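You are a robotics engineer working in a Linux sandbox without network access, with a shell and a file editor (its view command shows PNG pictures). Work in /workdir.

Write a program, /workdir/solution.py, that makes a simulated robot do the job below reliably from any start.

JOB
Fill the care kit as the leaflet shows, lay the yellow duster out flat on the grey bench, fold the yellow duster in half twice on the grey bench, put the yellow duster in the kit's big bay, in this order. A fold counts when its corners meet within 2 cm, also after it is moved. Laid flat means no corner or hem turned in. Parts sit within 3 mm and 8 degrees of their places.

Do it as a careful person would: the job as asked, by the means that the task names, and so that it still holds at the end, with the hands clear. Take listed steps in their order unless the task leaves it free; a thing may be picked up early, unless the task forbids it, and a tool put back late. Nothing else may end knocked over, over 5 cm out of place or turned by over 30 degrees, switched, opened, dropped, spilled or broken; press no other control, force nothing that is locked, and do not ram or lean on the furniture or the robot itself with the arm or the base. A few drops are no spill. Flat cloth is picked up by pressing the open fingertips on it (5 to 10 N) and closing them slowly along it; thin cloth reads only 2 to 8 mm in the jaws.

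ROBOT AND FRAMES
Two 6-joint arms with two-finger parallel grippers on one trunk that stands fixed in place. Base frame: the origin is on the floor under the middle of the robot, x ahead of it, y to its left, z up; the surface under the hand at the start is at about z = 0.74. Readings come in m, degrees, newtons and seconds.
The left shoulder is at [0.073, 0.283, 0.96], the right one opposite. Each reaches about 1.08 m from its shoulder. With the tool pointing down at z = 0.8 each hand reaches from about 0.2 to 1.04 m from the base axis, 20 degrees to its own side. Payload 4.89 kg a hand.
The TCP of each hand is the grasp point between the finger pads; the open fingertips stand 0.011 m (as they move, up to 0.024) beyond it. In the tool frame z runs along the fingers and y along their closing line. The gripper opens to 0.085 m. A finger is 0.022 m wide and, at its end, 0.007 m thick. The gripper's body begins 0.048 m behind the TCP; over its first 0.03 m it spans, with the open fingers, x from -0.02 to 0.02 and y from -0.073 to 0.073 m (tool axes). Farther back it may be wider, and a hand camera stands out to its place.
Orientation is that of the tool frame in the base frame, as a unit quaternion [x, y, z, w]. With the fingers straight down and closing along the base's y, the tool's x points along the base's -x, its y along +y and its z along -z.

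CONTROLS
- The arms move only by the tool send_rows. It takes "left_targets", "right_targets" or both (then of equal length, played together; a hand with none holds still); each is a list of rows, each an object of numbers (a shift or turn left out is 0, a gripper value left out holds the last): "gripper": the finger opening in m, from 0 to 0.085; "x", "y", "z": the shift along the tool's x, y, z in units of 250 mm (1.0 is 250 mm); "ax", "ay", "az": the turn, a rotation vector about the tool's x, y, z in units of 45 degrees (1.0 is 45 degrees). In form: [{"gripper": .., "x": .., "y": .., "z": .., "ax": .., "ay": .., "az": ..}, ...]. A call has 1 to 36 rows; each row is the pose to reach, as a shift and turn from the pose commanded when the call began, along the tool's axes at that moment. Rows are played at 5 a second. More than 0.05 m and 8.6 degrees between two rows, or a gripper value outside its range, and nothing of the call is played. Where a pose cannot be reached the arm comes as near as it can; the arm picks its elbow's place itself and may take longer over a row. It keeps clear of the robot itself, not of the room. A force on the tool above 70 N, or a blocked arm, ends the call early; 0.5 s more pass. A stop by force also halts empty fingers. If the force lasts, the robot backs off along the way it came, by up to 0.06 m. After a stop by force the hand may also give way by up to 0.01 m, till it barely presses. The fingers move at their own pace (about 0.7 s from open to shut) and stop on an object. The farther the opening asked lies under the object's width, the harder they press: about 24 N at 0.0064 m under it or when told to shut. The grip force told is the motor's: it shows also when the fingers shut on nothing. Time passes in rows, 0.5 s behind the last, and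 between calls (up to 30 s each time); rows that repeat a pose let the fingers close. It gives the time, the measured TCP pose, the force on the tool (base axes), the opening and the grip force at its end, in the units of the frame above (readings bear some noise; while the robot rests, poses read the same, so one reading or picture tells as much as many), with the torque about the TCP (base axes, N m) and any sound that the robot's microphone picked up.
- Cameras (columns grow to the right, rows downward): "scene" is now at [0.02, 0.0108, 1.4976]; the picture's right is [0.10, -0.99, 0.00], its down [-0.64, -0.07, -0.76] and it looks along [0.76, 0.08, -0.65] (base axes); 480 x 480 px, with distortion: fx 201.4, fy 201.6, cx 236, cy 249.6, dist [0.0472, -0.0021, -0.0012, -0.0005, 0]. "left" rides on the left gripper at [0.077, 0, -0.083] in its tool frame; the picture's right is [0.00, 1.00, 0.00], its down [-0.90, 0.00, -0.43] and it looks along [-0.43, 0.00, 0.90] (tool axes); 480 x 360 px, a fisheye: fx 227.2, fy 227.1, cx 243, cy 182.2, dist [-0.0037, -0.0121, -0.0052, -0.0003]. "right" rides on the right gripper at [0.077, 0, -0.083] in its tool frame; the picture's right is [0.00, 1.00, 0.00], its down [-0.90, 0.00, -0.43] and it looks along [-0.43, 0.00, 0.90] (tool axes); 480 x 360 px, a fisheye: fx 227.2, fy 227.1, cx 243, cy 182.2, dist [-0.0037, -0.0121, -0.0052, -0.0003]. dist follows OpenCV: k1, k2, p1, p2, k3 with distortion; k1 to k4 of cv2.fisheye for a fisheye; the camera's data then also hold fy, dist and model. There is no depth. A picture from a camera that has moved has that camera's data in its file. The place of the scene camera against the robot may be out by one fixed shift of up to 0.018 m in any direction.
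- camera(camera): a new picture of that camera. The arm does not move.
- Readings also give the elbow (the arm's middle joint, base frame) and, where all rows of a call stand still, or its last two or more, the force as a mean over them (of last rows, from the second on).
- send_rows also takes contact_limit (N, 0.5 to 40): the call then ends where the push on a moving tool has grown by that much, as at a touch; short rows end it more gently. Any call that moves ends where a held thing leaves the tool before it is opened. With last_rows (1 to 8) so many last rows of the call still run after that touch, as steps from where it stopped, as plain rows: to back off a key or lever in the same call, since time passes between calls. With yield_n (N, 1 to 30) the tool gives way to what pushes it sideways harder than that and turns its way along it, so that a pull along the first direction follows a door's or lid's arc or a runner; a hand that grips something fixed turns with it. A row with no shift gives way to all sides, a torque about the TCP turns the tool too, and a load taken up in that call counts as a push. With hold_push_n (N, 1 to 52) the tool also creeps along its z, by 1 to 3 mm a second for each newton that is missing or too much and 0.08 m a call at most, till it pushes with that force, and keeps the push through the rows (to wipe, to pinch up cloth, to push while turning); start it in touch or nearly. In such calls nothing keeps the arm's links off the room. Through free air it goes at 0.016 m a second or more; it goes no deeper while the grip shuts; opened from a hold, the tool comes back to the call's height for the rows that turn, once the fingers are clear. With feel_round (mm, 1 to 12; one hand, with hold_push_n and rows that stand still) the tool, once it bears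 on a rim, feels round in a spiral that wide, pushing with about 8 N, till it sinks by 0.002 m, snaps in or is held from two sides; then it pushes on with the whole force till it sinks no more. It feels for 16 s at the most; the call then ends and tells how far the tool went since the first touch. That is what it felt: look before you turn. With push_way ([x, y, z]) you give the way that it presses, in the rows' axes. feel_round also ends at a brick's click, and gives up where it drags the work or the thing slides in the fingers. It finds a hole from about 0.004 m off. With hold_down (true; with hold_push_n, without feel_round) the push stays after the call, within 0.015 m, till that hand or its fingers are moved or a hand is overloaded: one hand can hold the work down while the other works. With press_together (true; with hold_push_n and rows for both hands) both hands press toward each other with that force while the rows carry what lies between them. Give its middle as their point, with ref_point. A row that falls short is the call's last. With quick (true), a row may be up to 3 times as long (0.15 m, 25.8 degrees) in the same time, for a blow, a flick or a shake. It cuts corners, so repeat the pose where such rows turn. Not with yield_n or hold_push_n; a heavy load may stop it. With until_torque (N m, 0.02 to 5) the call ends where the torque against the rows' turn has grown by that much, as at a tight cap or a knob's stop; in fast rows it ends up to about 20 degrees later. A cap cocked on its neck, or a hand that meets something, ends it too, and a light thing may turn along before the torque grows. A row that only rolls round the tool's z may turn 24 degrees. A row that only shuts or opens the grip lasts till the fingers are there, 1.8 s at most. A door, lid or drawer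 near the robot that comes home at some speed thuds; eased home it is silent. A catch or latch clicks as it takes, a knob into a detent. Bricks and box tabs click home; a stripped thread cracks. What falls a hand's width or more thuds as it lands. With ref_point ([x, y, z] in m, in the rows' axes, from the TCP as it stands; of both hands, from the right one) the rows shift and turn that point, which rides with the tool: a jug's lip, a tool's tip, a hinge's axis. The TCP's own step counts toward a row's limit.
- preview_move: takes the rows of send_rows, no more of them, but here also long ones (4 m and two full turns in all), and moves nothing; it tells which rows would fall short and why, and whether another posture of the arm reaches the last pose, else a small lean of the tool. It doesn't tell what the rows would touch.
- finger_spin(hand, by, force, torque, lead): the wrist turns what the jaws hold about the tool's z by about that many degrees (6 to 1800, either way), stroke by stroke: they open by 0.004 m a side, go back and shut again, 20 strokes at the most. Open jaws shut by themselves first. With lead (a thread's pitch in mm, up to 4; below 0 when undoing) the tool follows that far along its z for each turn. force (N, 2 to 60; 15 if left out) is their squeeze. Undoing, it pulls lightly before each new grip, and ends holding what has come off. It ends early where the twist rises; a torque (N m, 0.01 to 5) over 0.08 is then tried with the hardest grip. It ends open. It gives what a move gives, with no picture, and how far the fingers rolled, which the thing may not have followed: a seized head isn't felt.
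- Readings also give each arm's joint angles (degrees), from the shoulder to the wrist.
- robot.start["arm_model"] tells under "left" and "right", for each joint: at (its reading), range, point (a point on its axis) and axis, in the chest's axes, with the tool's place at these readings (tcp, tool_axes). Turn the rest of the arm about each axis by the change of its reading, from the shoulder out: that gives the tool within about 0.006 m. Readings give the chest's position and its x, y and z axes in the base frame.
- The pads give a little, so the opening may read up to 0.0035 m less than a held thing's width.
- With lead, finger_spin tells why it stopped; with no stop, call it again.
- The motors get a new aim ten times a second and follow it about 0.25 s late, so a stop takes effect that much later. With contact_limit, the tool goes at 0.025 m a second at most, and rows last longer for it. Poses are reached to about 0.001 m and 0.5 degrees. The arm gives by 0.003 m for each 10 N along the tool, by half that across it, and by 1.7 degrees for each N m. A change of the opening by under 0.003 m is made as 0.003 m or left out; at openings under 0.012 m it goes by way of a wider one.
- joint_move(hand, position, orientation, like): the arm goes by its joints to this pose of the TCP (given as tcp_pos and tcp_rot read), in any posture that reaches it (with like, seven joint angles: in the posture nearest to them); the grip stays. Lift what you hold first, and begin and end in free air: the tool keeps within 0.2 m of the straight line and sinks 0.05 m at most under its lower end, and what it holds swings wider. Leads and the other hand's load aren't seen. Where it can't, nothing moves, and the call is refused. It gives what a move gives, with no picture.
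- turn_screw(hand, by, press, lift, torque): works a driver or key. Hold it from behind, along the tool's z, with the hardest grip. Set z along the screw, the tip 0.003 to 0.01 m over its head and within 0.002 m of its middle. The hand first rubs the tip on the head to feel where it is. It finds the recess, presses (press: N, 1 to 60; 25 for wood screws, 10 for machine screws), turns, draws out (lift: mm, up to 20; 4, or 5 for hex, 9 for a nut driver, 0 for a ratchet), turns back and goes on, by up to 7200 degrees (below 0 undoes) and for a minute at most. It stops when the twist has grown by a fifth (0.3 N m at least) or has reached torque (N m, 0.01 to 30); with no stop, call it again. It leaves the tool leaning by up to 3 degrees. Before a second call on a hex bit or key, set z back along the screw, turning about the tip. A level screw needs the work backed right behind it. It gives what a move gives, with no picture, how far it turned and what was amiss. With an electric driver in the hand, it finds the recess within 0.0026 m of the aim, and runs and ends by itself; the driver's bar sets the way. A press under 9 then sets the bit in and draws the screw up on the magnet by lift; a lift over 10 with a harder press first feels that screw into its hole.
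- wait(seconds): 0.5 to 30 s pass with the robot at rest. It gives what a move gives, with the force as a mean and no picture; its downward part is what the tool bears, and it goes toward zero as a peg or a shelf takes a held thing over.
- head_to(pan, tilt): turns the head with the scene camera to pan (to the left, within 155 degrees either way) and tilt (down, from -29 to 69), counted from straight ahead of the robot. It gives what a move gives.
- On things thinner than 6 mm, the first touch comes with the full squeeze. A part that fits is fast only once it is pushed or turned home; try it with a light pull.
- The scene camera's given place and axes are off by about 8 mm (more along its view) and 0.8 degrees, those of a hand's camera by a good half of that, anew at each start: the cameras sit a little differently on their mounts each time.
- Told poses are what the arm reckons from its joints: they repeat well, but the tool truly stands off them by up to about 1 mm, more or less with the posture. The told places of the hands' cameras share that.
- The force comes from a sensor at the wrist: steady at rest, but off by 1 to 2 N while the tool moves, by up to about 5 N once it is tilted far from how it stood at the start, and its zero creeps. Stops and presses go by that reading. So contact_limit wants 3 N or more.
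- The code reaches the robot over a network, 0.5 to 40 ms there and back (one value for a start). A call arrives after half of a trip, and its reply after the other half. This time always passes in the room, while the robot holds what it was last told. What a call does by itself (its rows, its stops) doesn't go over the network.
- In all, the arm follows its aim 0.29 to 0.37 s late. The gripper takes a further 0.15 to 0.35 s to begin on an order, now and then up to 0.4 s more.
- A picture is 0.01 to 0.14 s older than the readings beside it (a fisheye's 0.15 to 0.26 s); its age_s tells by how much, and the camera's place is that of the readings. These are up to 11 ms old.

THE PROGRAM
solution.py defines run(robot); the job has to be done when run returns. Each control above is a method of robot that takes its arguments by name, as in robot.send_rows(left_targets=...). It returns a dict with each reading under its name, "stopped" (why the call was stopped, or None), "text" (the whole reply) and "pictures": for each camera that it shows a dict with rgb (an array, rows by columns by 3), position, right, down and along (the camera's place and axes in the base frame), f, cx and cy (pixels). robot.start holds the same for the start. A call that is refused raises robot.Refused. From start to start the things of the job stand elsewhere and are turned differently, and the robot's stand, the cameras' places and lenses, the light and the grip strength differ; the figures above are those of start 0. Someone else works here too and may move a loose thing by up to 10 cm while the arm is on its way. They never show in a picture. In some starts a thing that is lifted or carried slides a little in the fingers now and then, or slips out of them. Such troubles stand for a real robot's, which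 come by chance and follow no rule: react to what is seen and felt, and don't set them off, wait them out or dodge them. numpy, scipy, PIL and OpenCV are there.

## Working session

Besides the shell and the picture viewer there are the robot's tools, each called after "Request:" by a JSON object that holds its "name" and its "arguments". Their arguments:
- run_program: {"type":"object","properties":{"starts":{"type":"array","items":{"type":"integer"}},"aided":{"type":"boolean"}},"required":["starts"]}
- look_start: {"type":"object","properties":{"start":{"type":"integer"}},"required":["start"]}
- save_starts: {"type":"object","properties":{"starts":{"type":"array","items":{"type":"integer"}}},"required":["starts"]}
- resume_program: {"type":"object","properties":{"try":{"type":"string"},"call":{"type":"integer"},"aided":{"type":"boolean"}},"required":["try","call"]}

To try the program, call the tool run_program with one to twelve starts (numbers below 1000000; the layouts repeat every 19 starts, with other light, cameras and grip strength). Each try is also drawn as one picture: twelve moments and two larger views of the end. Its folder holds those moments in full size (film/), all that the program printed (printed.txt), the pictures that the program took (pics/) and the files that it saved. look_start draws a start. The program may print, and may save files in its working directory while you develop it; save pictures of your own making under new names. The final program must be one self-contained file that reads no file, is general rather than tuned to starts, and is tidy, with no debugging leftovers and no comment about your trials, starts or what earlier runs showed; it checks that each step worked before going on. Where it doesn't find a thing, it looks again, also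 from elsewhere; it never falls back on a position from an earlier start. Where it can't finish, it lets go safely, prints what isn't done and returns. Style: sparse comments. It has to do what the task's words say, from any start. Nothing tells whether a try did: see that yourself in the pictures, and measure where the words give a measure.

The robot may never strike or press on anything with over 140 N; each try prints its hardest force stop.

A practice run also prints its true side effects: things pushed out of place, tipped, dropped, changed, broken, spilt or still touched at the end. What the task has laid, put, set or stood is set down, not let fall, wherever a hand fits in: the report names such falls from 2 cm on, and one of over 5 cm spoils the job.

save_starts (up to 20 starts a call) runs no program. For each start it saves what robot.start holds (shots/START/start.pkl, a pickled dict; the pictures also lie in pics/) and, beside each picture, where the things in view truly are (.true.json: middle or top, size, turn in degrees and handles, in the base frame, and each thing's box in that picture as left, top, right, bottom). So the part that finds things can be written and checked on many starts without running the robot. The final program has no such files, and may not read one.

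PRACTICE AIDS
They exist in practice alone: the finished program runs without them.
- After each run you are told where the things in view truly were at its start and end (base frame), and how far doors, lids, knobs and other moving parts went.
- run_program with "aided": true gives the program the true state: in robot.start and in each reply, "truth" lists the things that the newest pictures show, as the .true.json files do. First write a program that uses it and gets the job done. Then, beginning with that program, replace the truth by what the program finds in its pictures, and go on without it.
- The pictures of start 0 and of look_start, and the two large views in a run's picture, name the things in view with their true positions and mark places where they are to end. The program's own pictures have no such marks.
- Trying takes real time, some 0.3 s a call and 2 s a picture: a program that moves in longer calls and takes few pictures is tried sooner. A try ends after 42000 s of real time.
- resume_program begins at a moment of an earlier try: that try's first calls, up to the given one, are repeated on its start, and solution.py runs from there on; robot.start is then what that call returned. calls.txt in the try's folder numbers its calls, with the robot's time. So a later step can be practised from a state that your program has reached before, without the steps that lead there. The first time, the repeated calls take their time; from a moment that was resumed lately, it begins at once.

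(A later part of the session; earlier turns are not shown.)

```bash
cd /workdir && cat src/b5_kit.py
```

```text
# ---------------------------------------------------------------- filling the kit

# The width that the jaws meet, and the heights on the part where its fingertips end from above and cross it aslant.
HOLDS = {"stick": (0.0156, 0.04, 0.052), "brush": (0.0288, 0.056, 0.066), "tin": (0.05, 0.021, 0.026),
         "bottle": (0.034, 0.032, 0.042)}


class Grasp:
    """A way to take a part: the hand's axes, and how far the fingertips pass the axis at some height on it."""

    def __init__(self, arm, part, R, height, past, play):
        self.arm, self.R, self.height, self.past = arm, R, height, past
        self.width = HOLDS[part.name.split()[-1]][0]
        self.opening = min(OPEN, self.width + 2 * play)
        self.aim(part)

    def aim(self, part):
        self.part = part
        crossing = part.p + part.axis * (self.height - part.height / 2)
        self.p = crossing + self.R[:, 2] * (self.past - fingertip(self.width))

    def after(self, p, spin):
        """The hand's pose that has turned the part by spin and brought its middle to p."""
        return p + spin @ (self.p - self.part.p), spin @ self.R


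class Kit:
    def __init__(self, scene):
        self.scene, self.rig = scene, scene.rig
        self.held = self.last = None
        self.doubted, self.failed = [], []

    def fill(self):
        for name in HOLES:
            if name not in self.scene.parts:
                self.seek(name, self.scene.board.p)
        for _ in range(3):
            for name in HOLES:
                if not self.is_home(name):
                    self.bring_home(name)
            if self.inspect():
                return
        raise Trouble("not all parts sit in the kit")

    def is_home(self, name):
        part = self.scene.parts.get(name)
        if part is None:
            return False
        off = part.p - self.scene.tray.seated(name).p
        return norm(off[:2]) < 0.003 and -0.007 < off[2] < 0.003 and part.axis[2] > 0.993

    def inspect(self):
        """Looks at the tray anew, and at each part in its hole."""
        scene = self.scene
        holes = scene.tray.place((0.08, 0), BENCH)
        views = scene.views(self.rig.left, [(holes, 60, 0.15), (holes, -60, 0.15), (holes + [0.03, 0, 0], 0, 0.15)])
        self.follow_tray(views)
        for name in HOLES:
            if name not in scene.parts or scene.tray.outside(scene.parts[name].p) == 0:
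                self.check_hole(name, views)
        return all(map(self.is_home, HOLES))

    def check_hole(self, name, views):
        scene = self.scene
        part = scene.tray.seated(name)
        part.allow(0.002, 0.003, 0.04)
        scene.parts.pop(name, None)
        if part.shows(views, [scene.tray, *scene.others(name)]):
            scene.parts[name] = part

    def follow_tray(self, views, others=()):
        """Fits the tray to these views, finding it anew if it was moved; tells how far it went."""
        scene, old = self.scene, self.scene.tray
        home = [name for name in HOLES if self.is_home(name)]
        tray = Tray(old.p, heading(old.R[:, 0]))
        fit([tray], views, [*others, *map(old.seated, home)], (0.003, 0.002, 0.001, 0.001))
        if tray.sharp < 0.6:
            tray = Tray.find(views, Grid(old.p - 0.35, old.p + 0.35, 0.004), others)
            if tray is None or tray.sharp < 0.55:
                raise Trouble("the tray is not in sight")
        scene.tray = tray
        scene.parts.update({name: tray.seated(name) for name in home})
        return norm(tray.p - old.p)

    def bring_home(self, name):
        scene = self.scene
        self.last = scene.board.p
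        for _ in range(14):
            try:
                if name not in scene.parts:
                    self.seek(name, self.last)
                if self.is_home(name):
                    return
                self.last = scene.parts[name].p
                scene.update(name)
                self.advance(scene.parts[name])
            except Trouble as trouble:
                print("%s: %s" % (name, trouble))
                if self.held:
                    self.abandon()
                scene.parts.pop(name, None)
            scene.update()
        raise Trouble("the %s is not in the kit" % name)

    def seek(self, name, last):
        """Looks for a part: first where it was last, then all over the bench."""
        scene = self.scene
        if scene.tray.outside(last) < 0.03:
            self.inspect()
        sweep = [at([scene.front + x, y], 0) for x in (0.13, 0.32, 0.5) for y in scene.end - np.arange(0.12, 1.2, 0.25)]
        sweep = [place for place in sweep if scene.leaflet.outside(place) > 0.02]
        for place in (last, *sorted(sweep, key=lambda p: norm(p[:2] - last[:2]))):
            if name in scene.parts:
                return
            try:
                self.spot(name, place, scene.views(scene.nearest(place), [
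                    (place - [0.02, 0, 0], 0, 0.23), (place - [0, 0.03, 0], 70, 0.2), (place + [0, 0.03, 0], -70, 0.2)]))
            except Trouble as trouble:
                print("%s: %s" % (name, trouble))
        if name not in scene.parts:
            raise Lost("the %s is nowhere to be seen" % name)

    def spot(self, name, place, views):
        scene, best = self.scene, SURE
        grid = Grid([max(place[0] - 0.25, scene.front - 0.03), place[1] - 0.25], place + 0.25, 0.003)
        for level, aslant in (BENCH + 0.004, False), (Tray.top, False), (BENCH + 0.004, True):
            found = search(name, views, grid, scene.others(name), level, aslant) if best < 0.68 else []
            for part in [part for part in found if not scene.leaflet.screens(part.p)][:2]:
                scene.seat(part)
                if part.settle(views, [scene.tray, *scene.others(name)], (0.002, 0.001)) > best:
                    scene.parts[name], best = part, part.mark + 0.05

    def advance(self, part):
        """One carry: into its hole if the left hand can do that, else to where and how it serves better."""
        direct = part.axis[2] > 0.998 and self.choose_direct(part)
        if direct:
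            self.take(direct[0])
            return self.insert(direct[1])
        stances = [True] if part.axis[2] > 0.7 else [True, False] if part.axis[2] > -0.7 else [False]
        for upright, anyhow in [(upright, False) for upright in stances] + [(stances[-1], True)]:
            plan = self.choose_stage(part, upright, anyhow)
            if plan:
                self.take(plan[0])
                return self.set_down(*plan[1:])
        self.failed = []
        self.scene.duster = self.scene.duster[norm(self.scene.duster - part.p) > 0.11]
        raise Trouble("no hand can take it")

    def grasps(self, part, arm, anyhow=False):
        """The ways to take the part where it is, the best first; anyhow, also those that only get it out."""
        _, tips, crossing = HOLDS[part.name.split()[-1]]
        options = []
        if abs(part.axis[2]) > 0.7:
            upright = part.axis[2] > 0
            pitches = (0, 15) if part.name == "brush" else (0, 15, 30)
            pitches = (-45, -55) if not upright else (-20, 0, 20, 40) if anyhow else pitches
            for yaw, pitch in itertools.product(range(-180, 180, 15), pitches):
                R = aligning(UP, part.axis * np.sign(part.axis[2])) @ down(yaw, pitch)
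                height = tips + 0.0003 * abs(pitch) if upright else part.height / 2
                options.append((R, height, [0] if upright else [0.012, 0], 0.0003 * abs(pitch) + 2e-5 * abs(yaw)))
        else:
            heights = part.height * np.array([0.15, 0.32, 0.5, 0.68, 0.85]) if anyhow else [crossing]
            leans, rolls = ((0, -25, 25), (0, -20, 20)) if anyhow else ((0, 42, 52), (0,))
            for height, lean, roll, side in itertools.product(heights, leans, rolls, (0, 180)):
                R = turn(part.axis, roll) @ turn(np.cross(UP, part.axis), lean) @ down(heading(part.axis) + side)
                cost = anyhow * (0.2 * abs(height - part.height / 2) + 0.0002 * abs(lean) + 0.0004 * abs(roll))
                options.append((R, height, np.arange(min(part.radius, 0.014), -0.003, -0.001), cost))
        grasps = (self.tried(arm, part, *option) for option in options)
        return sorted(filter(None, grasps), key=lambda grasp: -grasp.worth)

    def tried(self, arm, part, R, height, depths, cost):
        """The deepest and widest grasp of this kind that there is room for."""
        for play in 0.012, 0.008, 0.004:
            deep = (Grasp(arm, part, R, height, past, play) for past in depths)
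            grasp = next((g for g in deep if self.scene.headroom(g.p, R, g.width, g.opening) > 0.0015), None)
            if grasp is None:
                continue
            if any(arm is a and norm(grasp.p - p) < 0.012 and norm(rotvec(R.T @ S)) < 0.35 for a, p, S in self.failed):
                return None
            if not (arm.reaches(grasp.p, R) and self.rig.allows(arm, grasp.p - 0.04 * R[:, 2], R)):
                return None
            around, below = self.scene.room(arm, grasp.p, R, grasp.opening)
            if around > 0.002 and below > 0.001:
                grasp.worth = min(around, 0.02) + play - cost + 2 * min(grasp.past, 0.003)
                return grasp
        return None

    def choose(self, grasps, place, axis):
        """The best grasp, and the turn to go with it, that bring the part to this place and axis."""
        best, kinds = None, []
        for grasp in grasps:
            kinds.append(round(20 * grasp.R[:, 2] @ grasp.part.axis + 3 * grasp.R[:, 0] @ grasp.part.axis))
            if kinds.count(kinds[-1]) > 3:
                continue
            arm = grasp.arm
            tipped = aligning(grasp.part.axis, axis)
            for yaw in range(-180, 180, 15) if axis[2] else [0]:
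                spin = turn(UP, yaw) @ tipped
                p, R = grasp.after(place, spin)
                worth = grasp.worth - 6e-5 * abs(arm.roll(p, R)) - 1e-5 * abs(yaw)
                if R[2, 2] > -0.6 or best and worth + 0.02 < best[0]:
                    continue
                if arm.reaches(p + 0.03 * UP, R, 0.008) and self.rig.allows(arm, p - 0.04 * R[:, 2], R):
                    around, below = self.scene.room(arm, p, R, grasp.width + 0.016)
                    worth += min(around, 0.02)
                    if around > 0.004 and below > 0.002 and (not best or worth > best[0]):
                        best = worth, grasp, spin, place
        return best and best[1:]

    def choose_direct(self, part):
        return self.choose(self.grasps(part, self.rig.left), self.scene.tray.seated(part.name).p, UP)

    def free_spots(self, part, margin, arm):
        """Level places with room for the part, which this hand and the left one reach; the handiest first."""
        scene = self.scene
        xy = Grid([scene.front + 0.06, -0.4], [scene.front + 0.42, 0.5], 0.015).xy.reshape(-1, 2)
        xy = xy[np.ptp(scene.level(xy[:, None] + margin * ring(1, 0.5)[:, :2]), axis=1) == 0]
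        xy = xy[(scene.level(xy) < Tray.top) & (norm(xy - self.rig.left.base[:2]) < 0.88) & (norm(xy - arm.base[:2]) < 0.9)]
        free = np.array([norm(scene.cloud[:, :2] - spot).min() for spot in xy])
        cost = (norm(xy - part.p[:2]) + norm(xy - scene.tray.place(HOLES[part.name], 0)[:2])
                - 6 * np.minimum(free, 0.08) + 0.1 * (scene.level(xy) == Board.top))
        spots = []
        for k in np.argsort(cost):
            if free[k] > margin and all(norm(xy[k] - spot[:2]) > 0.045 for spot in (part.p, *spots)):
                spots.append(at(xy[k], scene.level(xy[k])))
        return spots[:20]

    def choose_stage(self, part, upright, anyhow):
        """A plan to put the part down, upright or lying, where the next carry will work."""
        ways = [UP] if upright else [toward(way) for way in (90, -90, 135, -135, 180, 45, -45)]
        for arm in sorted(self.rig.arms, key=lambda arm: norm(arm.base - part.p) - 0.3 * arm.sign):
            grasps = self.grasps(part, arm, anyhow)
            spots = self.free_spots(part, 0.012 + (part.radius if upright else 0.05), arm) if grasps else []
            for spot, way in itertools.product(spots, ways):
                standing = spot + UP * part.height / 2
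                later = Part(part.name, standing if upright else spot + UP * part.radius, way)
                plan = self.choose(grasps, later.p, way)
                if plan and (self.choose_direct(later) if upright else
                             any(self.choose(self.grasps(later, hand), standing, UP) for hand in self.rig.arms)):
                    return plan
        return None

    def take(self, grasp):
        scene, rig, arm, name = self.scene, self.rig, grasp.arm, grasp.part.name
        others = [scene.tray, *scene.others(name)]
        confirmed = any(norm(grasp.part.p - p) < 0.004 for p in self.doubted)
        self.failed.append((arm, grasp.p, grasp.R))
        back = grasp.R[:, 2] * (0.045 if grasp.part.radius > 0.02 else 0.07)
        scene.update()
        scene.travel(arm, grasp.p - back, arm.leaning(grasp.p - back, grasp.R, 0.008), OPEN)
        scene.update(name)
        views = []
        for opening in OPEN, grasp.opening, grasp.opening:
            views.append(rig.look(arm))
            part = grasp.part.moved(0)
            part.slack = grasp.part.slack
            scene.seat(part)
            if part.shows(views, others) and (confirmed or part.moved(0).shows(views[-1:], others)):
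                grasp.aim(part)
            elif not confirmed:
                self.doubted.append(grasp.part.p)
                self.failed.pop()
                raise Trouble("it does not show where it was")
            if opening == OPEN:
                rig.go(arm, grasp.p - 0.6 * back, grasp.R, grasp.opening, rest=1)
            if norm(grasp.p - arm.p) < 0.0012:
                break
            self.held = grasp
            if rig.go(arm, grasp.p, rest=2, contact_limit=6):
                raise Trouble("the hand touched something on its way to it")
        self.held, self.doubted = grasp, []
        rig.go(arm, grip=0, rest=1)
        if not -0.011 < arm.width - grasp.width < 0.003:
            raise Trouble("the jaws did not close on it")
        grasp.p, grasp.R = arm.tcp, arm.axes
        grasp.part.p -= grasp.R[:, 1] * ((grasp.part.p - grasp.p) @ grasp.R[:, 1])
        del scene.parts[name]
        rig.go(arm, arm.p + 0.012 * UP, speed=0.06)
        self.failed = []

    def carried(self):
        """The held part, where the hand has it now."""
        grasp, arm = self.held, self.held.arm
        spin = arm.R @ grasp.R.T
        return grasp.part.moved(arm.p + spin @ (grasp.part.p - grasp.p) - grasp.part.p, spin)

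    def holds(self):
        return self.held.arm.grip == 0 and self.held.arm.width > self.held.width - 0.012

    def lower(self, depth, speed=0.008):
        """Goes down until the part bears on something; tells whether it does."""
        arm = self.held.arm
        stopped = self.rig.go(arm, arm.p - depth * UP, speed=speed, contact_limit=3.5)
        if stopped:
            self.rig.go(arm, rest=1)
        if not self.holds():
            raise Trouble("it slipped out of the hand")
        return bool(stopped)

    def set_down(self, spin, place):
        self.scene.travel(self.held.arm, *self.held.after(place + 0.02 * UP, spin), held=self.carried())
        self.lower(0.032)
        self.let_go()

    def insert(self, spin):
        scene, grasp, arm = self.scene, self.held, self.held.arm
        name = grasp.part.name
        for radius in 3, 5, 7:
            scene.travel(arm, *grasp.after(scene.tray.seated(name).p + (DEPTH + 0.018) * UP, spin), held=self.carried())
            went = self.follow_tray([self.rig.look(arm)], [self.carried()])
            scene.update(name)
            if went < 0.01 and self.enter(*grasp.after(scene.tray.seated(name).p, spin), radius):
                break
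        else:
            print("%s: it does not find its hole" % name)
            return self.set_aside()
        self.let_go()
        view = self.rig.look(arm)
        self.follow_tray([view])
        self.check_hole(name, [view])
        if not self.is_home(name):
            self.inspect()

    def enter(self, p, R, radius):
        """Feels the part into the hole, on whose floor it stands at this pose; tells whether it got there."""
        rig, arm = self.rig, self.held.arm

        def arrived():
            high = arm.tcp[2] - p[2]
            return high < 0.0035 or high < DEPTH - 0.002 and self.looks_seated()

        rig.go(arm, at(p, arm.p[2]), R, rest=1)
        for high, speed in (DEPTH + 0.002, 0.01), (DEPTH - 0.004, 0.004), (-0.004, 0.008):
            if self.lower(arm.p[2] - p[2] - high, speed):
                break
        if arrived():
            return True
        rig.play({arm: [(arm.p, arm.R, 0)] * 4}, hold_push_n=7, feel_round=radius, push_way=(R.T @ -UP).tolist())
        rig.go(arm, arm.p + 0.002 * UP)
        self.lower(max(arm.p[2] - p[2], 0) + 0.006, 0.005)
        if arrived():
            return True
        rig.go(arm, at(arm.p, p[2] + DEPTH + 0.018), speed=0.03)
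        return False

    def looks_seated(self):
        """Whether the held part shows on its hole's floor, rather than higher up."""
        scene, name = self.scene, self.held.part.name
        view = self.rig.look(self.held.arm)
        parts = [scene.tray.seated(name).moved(high * UP) for high in (0, 0.008, DEPTH)]
        for part in parts:
            part.allow(0.001, 0.002, 0.02)
            part.settle([view], [scene.tray, *scene.others(name)], (0.002, 0.001))
        return parts[0].sharp > max([0.5] + [part.sharp for part in parts if part.p[2] > parts[0].p[2] + 0.004])

    def set_aside(self):
        grasp = self.held
        for spot in self.free_spots(self.carried(), 0.012 + grasp.part.radius, grasp.arm):
            plan = self.choose([grasp], spot + UP * grasp.part.height / 2, UP)
            if plan:
                return self.set_down(*plan[1:])
        raise Trouble("there is no room to set it aside")

    def let_go(self):
        grasp, arm = self.held, self.held.arm
        self.rig.settle(arm)
        self.rig.go(arm, arm.p + UP * np.clip(0.0003 * arm.force[2] - 0.0003, 0, 0.005))
        part = self.carried()
        self.rig.go(arm, grip=min(OPEN, grasp.width + 0.016), rest=1)
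        self.held, self.last = None, part.p
        part.p[2] += np.clip(self.scene.level(part.p) - part.rims()[:, 2].min(), -0.016, 0)
        self.scene.seat(part)
        self.scene.parts[part.name] = part
        p = arm.p - arm.R[:, 2] * (0.04 if part.radius > 0.02 else 0.062)
        self.rig.move({arm: [(arm.p - 0.03 * arm.R[:, 2],), (p, arm.leaning(p, arm.R, 0.008)), (None, None, OPEN)]},
                      speed=0.1, rest=1)

    def abandon(self):
        """Puts down whatever is still in the hand, and backs away."""
        arm = self.held.arm
        self.rig.settle(arm)
        self.rig.go(arm, rest=2)
        if self.holds():
            self.lower(np.clip(self.carried().rims()[:, 2].min() - BENCH + 0.01, 0.005, 0.2))
        self.let_go()
```

```bash
cd /workdir && cat src/b4_scene.py src/c1_outline.py; cat dev/mk.sh dev/kitlog.py dev/clothlog.py dev/snaphooks.py
```

```text
# ---------------------------------------------------------------- the scene

class Scene:
    """What is known of the bench, and moves that keep clear of it."""

    def __init__(self, rig):
        self.rig, self.parts = rig, {}
        self.duster = np.zeros((0, 3))
        self.tray = self.board = self.leaflet = None

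    def survey(self):
        """Finds the things on the bench, and where the cameras really sit on the hands."""
        for x, y, demand in (0.56, 0.3, 0.62), (0.68, 0.34, 0.55), (0.5, 0.36, 0.48), (0.62, 0.2, 0.4):
            high = {arm: at([x, arm.sign * y], 1.07) for arm in self.rig.arms}
            self.rig.move({arm: [(at(arm.p, max(arm.p[2], 1.06)),), (p, arm.leaning(p, down()), OPEN)]
                           for arm, p in high.items()}, rest=2)
            try:
                return self.find_things(*map(self.rig.look, self.rig.arms), demand)
            except Trouble as trouble:
                print("survey:", trouble)
        raise Lost("the things on the bench could not be made out")

    def calibrate(self, arm, slab, views, demand):
        fit([slab], views, reaches=np.geomspace(0.01, 0.001, 10), mount=arm.mount)
        if slab.sharp < demand:
            arm.mount[:] = 0
            raise Trouble("the %s camera's views do not agree" % arm.side)

    def find_things(self, left_view, right_view, demand):
        left, right = self.rig.arms
        views = [left_view, right_view]
        self.tray = Tray.find([left_view], Grid([0.3, -0.2], [1.2, 0.8], 0.004))
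        if self.tray is None or self.tray.sharp < 0.45:
            raise Trouble("the tray is not in sight")
        beside = Grid([0.3, -0.8], [1.2, self.tray.p[1] - 0.3], 0.004)
        self.board = Board.find([right_view], beside)
        if self.board is None or self.board.sharp < 0.3:
            raise Trouble("the parts board is not in sight")
        self.front, self.end = bench_edges(views, self.tray)
        behind = Grid([self.front + 0.25, -0.6], [self.front + 0.75, 0.7], 0.004)
        self.leaflet = Leaflet.find(views, behind)
        left.parked = at([0.42, min(0.5, self.end - 0.2)], 1.02), down()
        self.update()

        holes = self.tray.place((0.06, 0), BENCH)
        of_tray = self.views(left, [(holes - [0.06, 0, 0], 0, 0.27), (holes, 75, 0.14), (holes, -75, 0.14),
                                    (holes + [0.03, 0, 0], 0, 0.14)])
        self.calibrate(left, self.tray, [left_view, *of_tray], demand + 0.08)
        self.park(left)
        of_parts = self.views(right, [(self.board.p + [x, y, 0], yaw, height) for x, y, yaw, height in (
            (-0.06, 0, 0, 0.26), (0, -0.03, 80, 0.21), (0, 0.03, -80, 0.21), (0.1, -0.02, 0, 0.22))])
        self.calibrate(right, self.board, [right_view, *of_parts], demand)
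        around = Grid([self.front - 0.03, self.board.p[1] - 0.3], self.board.p + 0.33, 0.003)
        found = sum((search(name, of_parts, around) for name in HOLES), [])
        for part in sorted(found, key=lambda part: -part.mark):
            if part.mark > SURE and part.name not in self.parts and all(
                    norm(part.p - other.p) > 0.02 for other in self.parts.values()):
                self.parts[part.name] = part
        for part in self.parts.values():
            self.seat(part)
        fit([self.board, *self.parts.values()], of_parts, reaches=(0.002, 0.001, 0.001), mount=right.mount)
        views += of_tray + of_parts
        self.front, self.end = bench_edges(views, self.tray)
        self.leaflet = Leaflet.find(views, behind)
        self.chart_duster(views)

    def chart_duster(self, views):
        grid = Grid([self.front, -0.7], [self.front + 0.55, 0.7], 0.005)
        yellow, seen = grid.mosaic(views, [view.yellow() for view in views], BENCH + 0.01)
        mask = (yellow > 0.5) & (self.tray.outside(grid.xy) > 0.005) & (self.leaflet.outside(grid.xy) > 0.01)
        for part in self.parts.values():
            mask &= norm(grid.xy - part.p[:2]) > 0.04
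        mask = cv2.morphologyEx(mask.astype(np.uint8), cv2.MORPH_OPEN, np.ones((5, 5)))
        height = np.minimum(0.03 + 2 * grid.cell * cv2.distanceTransform(mask, cv2.DIST_L2, 3), 0.08)
        cells = (mask > 0) & (np.indices(mask.shape) % 2 == 0).all(0)
        self.duster = np.vstack([np.column_stack([grid.xy[cells], BENCH + s * height[cells]]) for s in (0.4, 1)])
        self.update()

    def update(self, without=None):
        """Gathers points on all that the hands have to keep clear of."""
        skins = [part.skin(0.007)[0] for part in self.others(without)]
        self.cloud = np.vstack([self.duster, self.leaflet.skin(), *skins])

    def others(self, name):
        return [part for part in self.parts.values() if part.name != name]

    def level(self, points):
        """The height of what carries things at these places."""
        z = np.where(np.asarray(points)[..., 0] < self.front - 0.01, 0, BENCH)
        z = np.where(self.board.solid(points), Board.top, z)
        z = np.where(self.tray.outside(points) == 0, FLOOR, z)
        return np.where(self.tray.solid(points), Tray.top, z)

    def seat(self, part):
        """Holds a part that rests on one level to that level in further fits."""
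        rims = part.rims()
        levels = self.level(rims)
        sink = rims[:, 2].min() - levels.max()
        if np.ptp(levels) == 0 and abs(sink) < 0.005 and (abs(part.axis[2]) > 0.99 or abs(part.axis[2]) < 0.1):
            if abs(part.axis[2]) > 0.99:
                part.R = frame(np.sign(part.axis[2]) * UP)
                part.allow(0.02, 0.0003, 0.002)
            part.p[2] -= part.rims()[:, 2].min() - levels.max()

    def walls(self, centres, radii):
        """How far these balls stay from the wall at the bench's left end, its lamp, and the shelf over the back."""
        shelf = norm(np.maximum([self.front + 0.43, 1.28] - centres[:, ::2], 0))
        lamp = norm(np.maximum((centres - [self.front + 0.16, self.end - 0.04, 1.06]) * [1, -1, 1], 0))
        return (np.min([self.end + 0.03 - centres[:, 1], shelf, lamp], 0) - radii).min()

    def headroom(self, p, R, *openings):
        """How far the gripper stays above the bench, the board and the tray."""
        middles, sizes = (np.vstack(v) for v in zip(*map(hand_boxes, openings)))
        points = p + (middles[:, None] + sizes[:, None] * CORNERS).reshape(-1, 3) @ R.T
        return (points[:, 2] - self.level(points)).min()

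    def room(self, arm, p, R, opening, held=None):
        """The least distance from the arm, and from what it holds, to the things around; and to what is below."""
        middles, sizes = hand_boxes(opening)
        near = self.cloud[norm(self.cloud - p + 0.08 * R[:, 2]) < 0.23]
        gaps = [0.1, norm(np.maximum(abs(((near - p) @ R)[:, None] - middles) - sizes, 0)).min(initial=1)]
        centres, radii = arm.balls(p, R)
        gaps.append(self.walls(centres, radii))
        centres, radii = centres[18:54], radii[18:54]
        gaps.append((norm(self.cloud[self.cloud[:, 2] > 0.85][::3, None] - centres) - radii).min(initial=1))
        below = [self.headroom(p, R, opening), (centres[:, 2] - radii).min() - Tray.top]
        if held:
            gaps.append(held.distance(near).min(initial=1))
            below.append((held.rims()[:, 2] - self.level(held.rims())).min())
        return min(gaps), min(below)

    def travel(self, arm, p, R, opening=None, held=None, rest=2):
        """Goes to this pose on the free level that asks for the least way up or down."""
        wide = max(arm.grip, opening or 0) if held is None else 2 * held.radius
        far = norm((p - arm.p)[:2]) > 0.1
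        levels = max(arm.p[2], p[2]) + 0.012 * np.arange(-20, 25)
        for z in sorted(levels[levels > BENCH], key=lambda z: abs(z - arm.p[2]) + abs(z - p[2]) - 0.1 * z):
            ends = [(at(q, z), arm.leaning(at(q, z), S, 0.012)) for q, S in ((arm.p, arm.R), (p, R))]
            angle, pose = arm.between(*ends)
            poses = [pose(s) for s in np.linspace(0, 1, 2 + int(max(norm(p - arm.p) / 0.02, angle / 10)))]
            carried = [held and held.moved(q + S @ arm.R.T @ (held.p - arm.p) - held.p, S @ arm.R.T) for q, S in poses]
            rooms = (self.room(arm, *pose, wide, part) for pose, part in zip(poses, carried))
            if all(around > 0.012 and below > (0.075 if far else 0.012) for around, below in rooms):
                break
        else:
            raise Trouble("the %s hand has no free way" % arm.side)
        poses.append((p, R))
        if p is not arm.parked[0] and min(self.rig.gap({arm: pose}) for pose in poses) < 0.12:
            self.park(self.rig.other(arm))
        if min(self.rig.gap({arm: pose}) for pose in poses) < min(0.03, self.rig.gap({}) - 0.005):
            raise Trouble("the arms are in each other's way")
        self.rig.move({arm: [ends[0], (*ends[1], opening), (p, R)]}, speed=0.13 if held else 0.22, rest=rest)

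    def park(self, arm):
        """Takes the arm off to its own side."""
        if norm(arm.p - arm.parked[0]) > 0.02:
            top = at(arm.p, max(arm.p[2], 0.92))
            self.rig.go(arm, top, arm.leaning(top, arm.R, 0.012))
            self.travel(arm, *arm.parked, rest=0)

    def views(self, arm, wishes):
        """Pictures from above these places (place, yaw, height of the hand), as far as the hand can get there."""
        views = []
        for xy, yaw, height in wishes:
            for back in np.arange(0, 0.3, 0.02):
                p = at(xy[:2] - back * unit(xy - arm.base)[:2], BENCH + height)
                R = arm.leaning(p, down(yaw))
                if self.rig.allows(arm, p, R) and R[2, 2] < -0.8 and min(self.room(arm, p, R, OPEN)) > 0.02:
                    self.travel(arm, p, R, OPEN)
                    views.append(self.rig.look(arm))
                    break
        if not views:
            raise Trouble("the %s hand cannot get a view" % arm.side)
        return views

    def nearest(self, xy):
        return min(self.rig.arms, key=lambda arm: norm(arm.base[:2] - xy[:2]))


# ---------------------------------------------------------------- seeing the duster

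SIDE, LAYER, PINCH, TIP = 0.313, 0.0008, 0.044, fingertip(0)
TRIM, OVERHANG, FLANGE = 0.012, 0.018, 0.012

# The near fingertip's way round the overhanging edge: ahead of the bench's edge, above its top, opening, dip.
SCOOP = np.array([(-0.034, 0.012, 0.056, 0), (-0.032, -0.006, 0.08, 18), (-0.022, -0.03, 0.08, 35),
                  (-0.008, -0.032, 0.08, 35), (-0.004, -0.014, 0.072, 33), (-0.002, 0, 0.055, 27),
                  (0.003, 0.005, 0.038, 25), (0.006, 0.007, 0.019, 25), (0.008, 0.008, 0, 25)])


class Outline:
    """The duster from above; its points run anticlockwise, a millimetre apart."""

    def __init__(self, views, grid, allowed, z):
        yellow, seen = grid.mosaic(views, [view.yellow() for view in views], z)
        mask = cv2.morphologyEx(np.uint8((yellow > 0.5) & allowed), cv2.MORPH_OPEN, np.ones((7, 7)))
        contours = cv2.findContours(mask, cv2.RETR_EXTERNAL, cv2.CHAIN_APPROX_NONE)[0]
        contour = max(contours, key=cv2.contourArea, default=None)
        self.area = 0 if contour is None else cv2.contourArea(contour) * grid.cell ** 2 / SIDE ** 2
        if self.area < 0.04:
            raise Trouble("the duster is not in sight")
        self.grid, self.mask = grid, cv2.drawContours(np.zeros_like(mask), [contour], 0, 1, -1)
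        self.open = cv2.erode(np.uint8((seen > 0) & allowed), np.ones((5, 5)), borderValue=0)
        raw = gaussian_filter1d(grid.place(contour[:, 0, ::-1]), 1.5, axis=0, mode="wrap")
        raw = raw if cv2.contourArea(np.float32(raw), True) > 0 else raw[::-1]
        run = np.cumsum(norm(raw - np.roll(raw, 1, 0)))
        steps = np.arange(0, run[-1], 0.001)
        self.points = np.column_stack([*(np.interp(steps, run, v, period=run[-1]) for v in raw.T), np.full(len(steps), z)])
        self.middle = at(grid.xy[self.mask > 0].mean(0), z)
        self.whole = self.holds(self.points, self.open).all()
        self.quad = self.quadrangle()

    def holds(self, points, mask=None):
        index = (points[..., :2] - self.grid.low) / self.grid.cell
        return pick(self.mask if mask is None else mask, index[..., ::-1]) > 0

    def stretch(self, i, j):
        return np.roll(self.points, -i, 0)[:(j - i) % len(self.points) + 1]

    def angles(self, reach):
        """The inner angle at each point, between the points so many millimetres off."""
        a, b = (np.roll(self.points, s * reach, 0) - self.points for s in (-1, 1))
        return np.degrees(np.arctan2(np.cross(a, b)[:, 2], (a * b).sum(1))) % 360

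    def tips(self):
        """The outline's corners, each with a mark from 0 to 1 for looking like a corner of the cloth."""
        near, middling, far = map(self.angles, (14, 28, 55))
        tips = np.flatnonzero((middling == minimum_filter1d(middling, 41, mode="wrap")) & (middling < 150))
        return [(k, np.exp(-(max(near[k] - 104, 0) / 16) ** 2 - ((middling[k] - 95) / 17) ** 2 - ((far[k] - 92) / 22) ** 2))
                for k in tips]

    def quadrangle(self):
        """Where straight lines along its four sides meet; the first side is the one nearest to the robot."""
        yaw = wrap(cv2.minAreaRect(np.float32(self.points[:, :2]))[2], 90)
        ends = [np.argmax(self.points @ toward(yaw + way)) for way in (135, 225, 315, 45)]
        lines = []
        for i, j in zip(ends, np.roll(ends, -1)):
            side = self.stretch(i, j if j != i else j + 2)
            side = side[len(side) // 12:len(side) - len(side) // 12, :2]
            normal = np.linalg.svd(side - side.mean(0), full_matrices=False)[2][1]
            lines.append([*normal, normal @ side.mean(0)])
        pairs = np.stack([np.roll(lines, 1, 0), lines], 1)
        return np.array([at(np.linalg.lstsq(pair[:, :2], pair[:, 2], rcond=None)[0], self.middle[2]) for pair in pairs])

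    def corners(self):
        """The quadrangle's corners, each moved to where the edges run that are close to it."""
        corners = []
        for k, corner in enumerate(self.quad):
            ways = unit(self.quad[[(k + 1) % 4, k - 1]] - corner)
            normals = np.cross(UP, ways)
            along, aside = ways @ (self.points - corner).T, normals @ (self.points - corner).T
            close = (along > 0.01) & (along < 0.035) & (abs(aside) < np.minimum(along, 0.025))
            shifts = (aside * close).sum(1) / np.maximum(close.sum(1), 1)
            corners.append(corner + np.linalg.lstsq(normals, shifts, rcond=None)[0])
        return np.array(corners)

    def sides(self):
        return norm(np.roll(self.quad, -1, 0) - self.quad)

    def is_flat(self):
        """Whether it shows in full size, with no dent from a tucked hem and no corner cut off."""
        corners, hull = self.corners(), cv2.convexHull(np.float32(self.points[:, :2]))
        dent = max(cv2.pointPolygonTest(hull, p[:2].tolist(), True) for p in self.points[::3])
        blunt, bent = (norm(self.points - ends[:, None]).min(1).max() for ends in (corners, self.quad))
        return (self.whole and norm(corners - np.roll(corners, 1, 0)).min() > SIDE - 0.008
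                and dent < 0.0065 and blunt < 0.009 and bent < 0.014)

    def footing(self, tip, along, inward, hem):
        """Where to pinch it near this tip: both fingertips on the cloth, or at least astride of it."""
        a, b = (v.reshape(-1, 1) for v in np.meshgrid(np.arange(0.014, 0.1, 0.002), np.arange(-0.03, 0.07, 0.002)))
        places = tip + a * along + b * inward
        pads = places[:, None] + [0.009 * s * along + 0.027 * t * inward for s in (-1, 0, 1) for t in (-1, 1)]
        bare = 1 - self.holds(pads).mean(1) + 9 * ~self.holds(places)
        return places[np.argmin((a + abs(b - 0.03 * hem)).ravel() + (0.3 if hem else 0.04) * bare)]

    def pairs(self, last):
        """Pairs of places to lift it by, the best first, as (places, inward, whether along a hem)."""
        found = []
        for (i, first), (j, second) in itertools.permutations(self.tips(), 2):
            a, b = self.points[[i, j]]
            length, along = norm(b - a), unit(b - a)
            inward = np.cross(UP, along)
            bulge = abs((self.stretch(i, j) - a) @ inward).max()
            straight = bulge < 0.016 and (max(first, second) > 0.25 or length > 0.26) or bulge < 0.04 and self.area > 0.6
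            hem = (straight and self.area > 0.25 and 0.16 < length < SIDE + 0.02
                   and self.holds(self.stretch(i, j), self.open).mean() > 0.7)
            worth = 0.6 * min(length, 0.3) + 0.06 * (first + second) - 0.1 * (length > 0.35 and self.area > 0.36)
            if hem:
                handy = 0.3 * inward @ last if self.area < 0.8 else 0.2 * min(inward @ last, 0) - 0.4 * max(inward[0], 0)
                worth = 0.3 + (0.4 + first + second) * min(length / 0.3, 1) ** 3 * (1 + handy - 15 * bulge)
            if length > 0.13 and (hem or i < j):
                found.append((worth, (self.footing(a, along, inward, hem), self.footing(b, -along, inward, hem)), inward, hem))
        return [option[1:] for option in sorted(found, key=lambda option: -option[0])]

    def singles(self):
        """Places for one hand, as (place, closing line): near its corners first, then farther in."""
        tips = [self.points[k] for k, _ in sorted(self.tips(), key=lambda tip: -tip[1])]
        places = []
        for depth, tip in itertools.product((0.04, 0.075), tips):
            near = self.points[norm(self.points - tip) < 0.04]
            inward = unit(near.mean(0) - tip)
            places.append((tip + depth * inward, inward))
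        places += [(self.middle, toward(way)) for way in (0, 90)]
        return [(place, way) for place, way in places if self.holds(place)]
#!/bin/bash
# dev build: sources + logging hooks + experiment
cd /workdir; (cat src/*.py; echo; echo "import sys; sys.path.insert(0,'/workdir/dev')"; for f in "$@"; do cat dev/$f; done) > solution.py; python3 -m py_compile solution.py && python3 -m pyflakes solution.py 2>/dev/null | grep -v "may be undefined\|unable to detect" | head
from dbg import *
TN=dict(zip(HOLES,['cream filler stick','orange filler stick','brown filler stick','black filler stick','round wax brush','green wax tin','red wax tin','oil bottle']))
SPY=[None]
def mm(v): return np.round(np.array(v)*1000,1).tolist()
def err(part):
    t=SPY[0].T.get(TN[part.name])
    return 'no truth' if not t else 'err %s tilt %.0f/%s'%(mm(part.p-t['centre']),np.degrees(np.arccos(np.clip(part.axis[2],-1,1))),t['tilt'])
def hook(cls,name,before=None,after=None):
    f=getattr(cls,name)
    def g(self,*a,**k):
        if before: before(self,*a,**k)
        r=f(self,*a,**k)
        if after: after(self,r,*a,**k)
        return r
    setattr(cls,name,g)
say=lambda *a:SPY[0].say(*a)
def ang(R): return 'yaw %.0f lean %.0f'%(heading(R[:,1])-90,np.degrees(np.arccos(min(1,-R[2,2]))))
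hook(Scene,'survey',after=lambda s,r:[say('front',round(s.front,3),'tray',s.tray.p,round(s.tray.sharp,2),'board',round(s.board.sharp,2),'leaflet',s.leaflet.p,round(heading(s.leaflet.R[:,0])),round(s.leaflet.sharp,2),(SPY[0].T.get('care kit leaflet') or {}).get('centre'),mm(s.rig.left.mount),mm(s.rig.right.mount))]+[print('    ',p.name,round(p.mark,2),err(p)) for p in s.parts.values()])
hook(Kit,'take',before=lambda s,g:say('TAKE',g.part.name,g.arm.side,g.part.p,ang(g.R),'open',round(g.opening,3),'worth',round(g.worth,3)),after=lambda s,r,g:say('  took w',g.arm.width,'mark %.2f'%g.part.mark,err(g.part)))
hook(Kit,'enter',before=lambda s,*a:say('  hold in hand',err(s.carried()),'w',s.held.arm.width))
hook(Kit,'looks_seated',after=lambda s,r:say('  SEATED',r,err(s.scene.tray.seated(s.held.part.name))))
hook(Kit,'set_down',before=lambda s,spin,place:say('SET',place,ang(spin@s.held.R)))
hook(Kit,'insert',before=lambda s,spin:say('INSERT',ang(spin@s.held.R)),after=lambda s,r,spin:[say('  home',s.is_home(p.name),'mark %.2f'%p.mark,mm(p.p-s.scene.tray.seated(p.name).p),err(p)) for p in list(s.scene.parts.values())[-1:]])
hook(Kit,'follow_tray',after=lambda s,r,*a:say('  tray went',mm(r),round(s.scene.tray.sharp,2)))
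hook(Kit,'lower',after=lambda s,r,*a:say('  lower',r,'foot',mm(s.carried().rims()[:,2].min()-BENCH),s.held.arm.force))
hook(Kit,'seek',before=lambda s,n,l:say('SEEK',n,l),after=lambda s,r,n,l:say('  found',s.scene.parts[n].p,'%.2f'%s.scene.parts[n].mark,err(s.scene.parts[n])))
hook(Kit,'inspect',after=lambda s,r:say('INSPECT',r,[(round(float(p.mark),2),mm(norm(p.p-s.scene.tray.seated(p.name).p)),round(np.degrees(np.arccos(p.axis[2])))) for p in s.scene.parts.values() if hasattr(p,'mark')]))
hook(Kit,'abandon',before=lambda s:say('ABANDON'))


def dump(s,*a):
    sc=s.scene; pickle.dump(dict(parts={n:(p.p,p.axis) for n,p in sc.parts.items()},duster=sc.duster,front=sc.front,end=sc.end,slabs=[(t.p,heading(t.R[:,0])) for t in (sc.tray,sc.board,sc.leaflet)]),open('scene%d.pkl'%SPY[0].n,'wb'))
hook(Kit,'choose_stage',after=lambda s,r,p,u,anyhow:anyhow and (say('ANYHOW',bool(r)),dump(s)))
REC=[]
def pv(v): return (v.rgb,v.p,v.R,v.focal,v.middle,v.k,v.hand)
_oi=Outline.__init__
def oi(s,views,grid,allowed,z):
    t=SPY[0].duster(); sc=SC[0]
    REC.append(dict(n=SPY[0].n,views=[pv(v) for v in views],low=grid.low,shape=grid.shape,allowed=np.packbits(allowed),z=z,true=t,front=sc.front,tray=(sc.tray.p,heading(sc.tray.R[:,0])),stage=STAGE[0],last=DU[0].last))
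    pickle.dump(REC,open('looks.pkl','wb'))
    _oi(s,views,grid,allowed,z)
    c=np.array(t[0]); d=norm(c[:,None]-c)
    say('LOOK',STAGE[0],'area %.2f'%s.area,'open',t[1],'whole',int(s.whole),'sides',mm(s.sides()),'flaw',[int(s.is_flat())],'true',mm([d[0,1],d[1,2],d[2,3],d[3,0],d[0,2],d[1,3]]),'top',t[2],'' if STAGE[0]=='spread' else '\n      CORNERS %s quad %s'%(np.round(c*1000).astype(int).tolist(),np.round(s.quad[:,:2]*1000).astype(int).tolist()))
Outline.__init__=oi
STAGE=['']; SC=[None]; DU=[None]
for nm in ('spread','fold','fold_again','turn_round','stow'): hook(Duster,nm,before=lambda s,*a,nm=nm:STAGE.__setitem__(0,nm))
hook(Duster,'__init__',before=lambda s,sc:(SC.__setitem__(0,sc),DU.__setitem__(0,s)))
def _g(s,spots,*a):
    REC[-1]['spots']=[p+R[:,2]*0.02 for p,R in spots.values()]; pickle.dump(REC,open('looks.pkl','wb'))
hook(Duster,'gather',before=_g)
hook(Duster,'drag_out',before=lambda s,spots,l,apart,yaws,away:say('DRAG away',away,'apart %.3f'%apart,list(yaws.values()),[ang(R) for p,R in spots.values()]))
for nm in ('release','smooth'): hook(Duster,nm,before=lambda s,*a:say('  release apart %.3f'%norm(s.arms[0].p-s.arms[1].p),[a.width for a in s.arms]))
hook(Duster,'unfurl',before=lambda s,*a:say('UNFURL'))
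_p=Rig.play
def p2(s,rows,**o):
    r=_p(s,rows,**o)
    if 'hold_push_n' in o and 'feel_round' not in o: say('  pinch z',np.array([a.tcp[2] for a in rows]),[a.width for a in rows],np.array([a.force for a in rows]).round(1).tolist())
    if r and not o: say('  SHORT',r,[(a.side,a.tcp,rows[a][-1][0],round(a.roll(a.tcp,a.axes)),np.degrees(norm(rotvec(a.axes.T@rows[a][-1][1]))).round()) for a in rows],'gap',s.gap({}))
    return r
Rig.play=p2
hook(Duster,'let_go',before=lambda s:say('  LETGO',[a.width for a in s.arms]))
NS=[0]
def snap(tag,cams=('left','right')):
    spy=SPY[0]; ims=[]
    for c in cams:
        rgb=np.asarray(spy.camera(camera=c)['pictures'][c]['rgb']); ims.append(rgb[::-1,::-1] if c!='scene' else rgb[60:420])
    t=spy.duster(); c=np.array(t[0]); say('SNAP',tag,np.round(c*1000).astype(int).tolist(),t[1:],[a.width for a in DU[0].arms],[np.round((a.tcp+TIP*a.axes[:,2])*1000).astype(int).tolist() for a in DU[0].arms])
    im=np.ascontiguousarray(np.vstack(ims)[...,::-1]); cv2.putText(im,tag,(115,50),0,.6,(0,255,0),2); cv2.imwrite('snap%02d.png'%NS[0],im); NS[0]+=1
hook(Duster,'scoop',after=lambda s,r,*o:snap('scooped'))
hook(Duster,'release',before=lambda s,*a:STAGE[0] in('fold_again','stow') and snap('laid'))
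```

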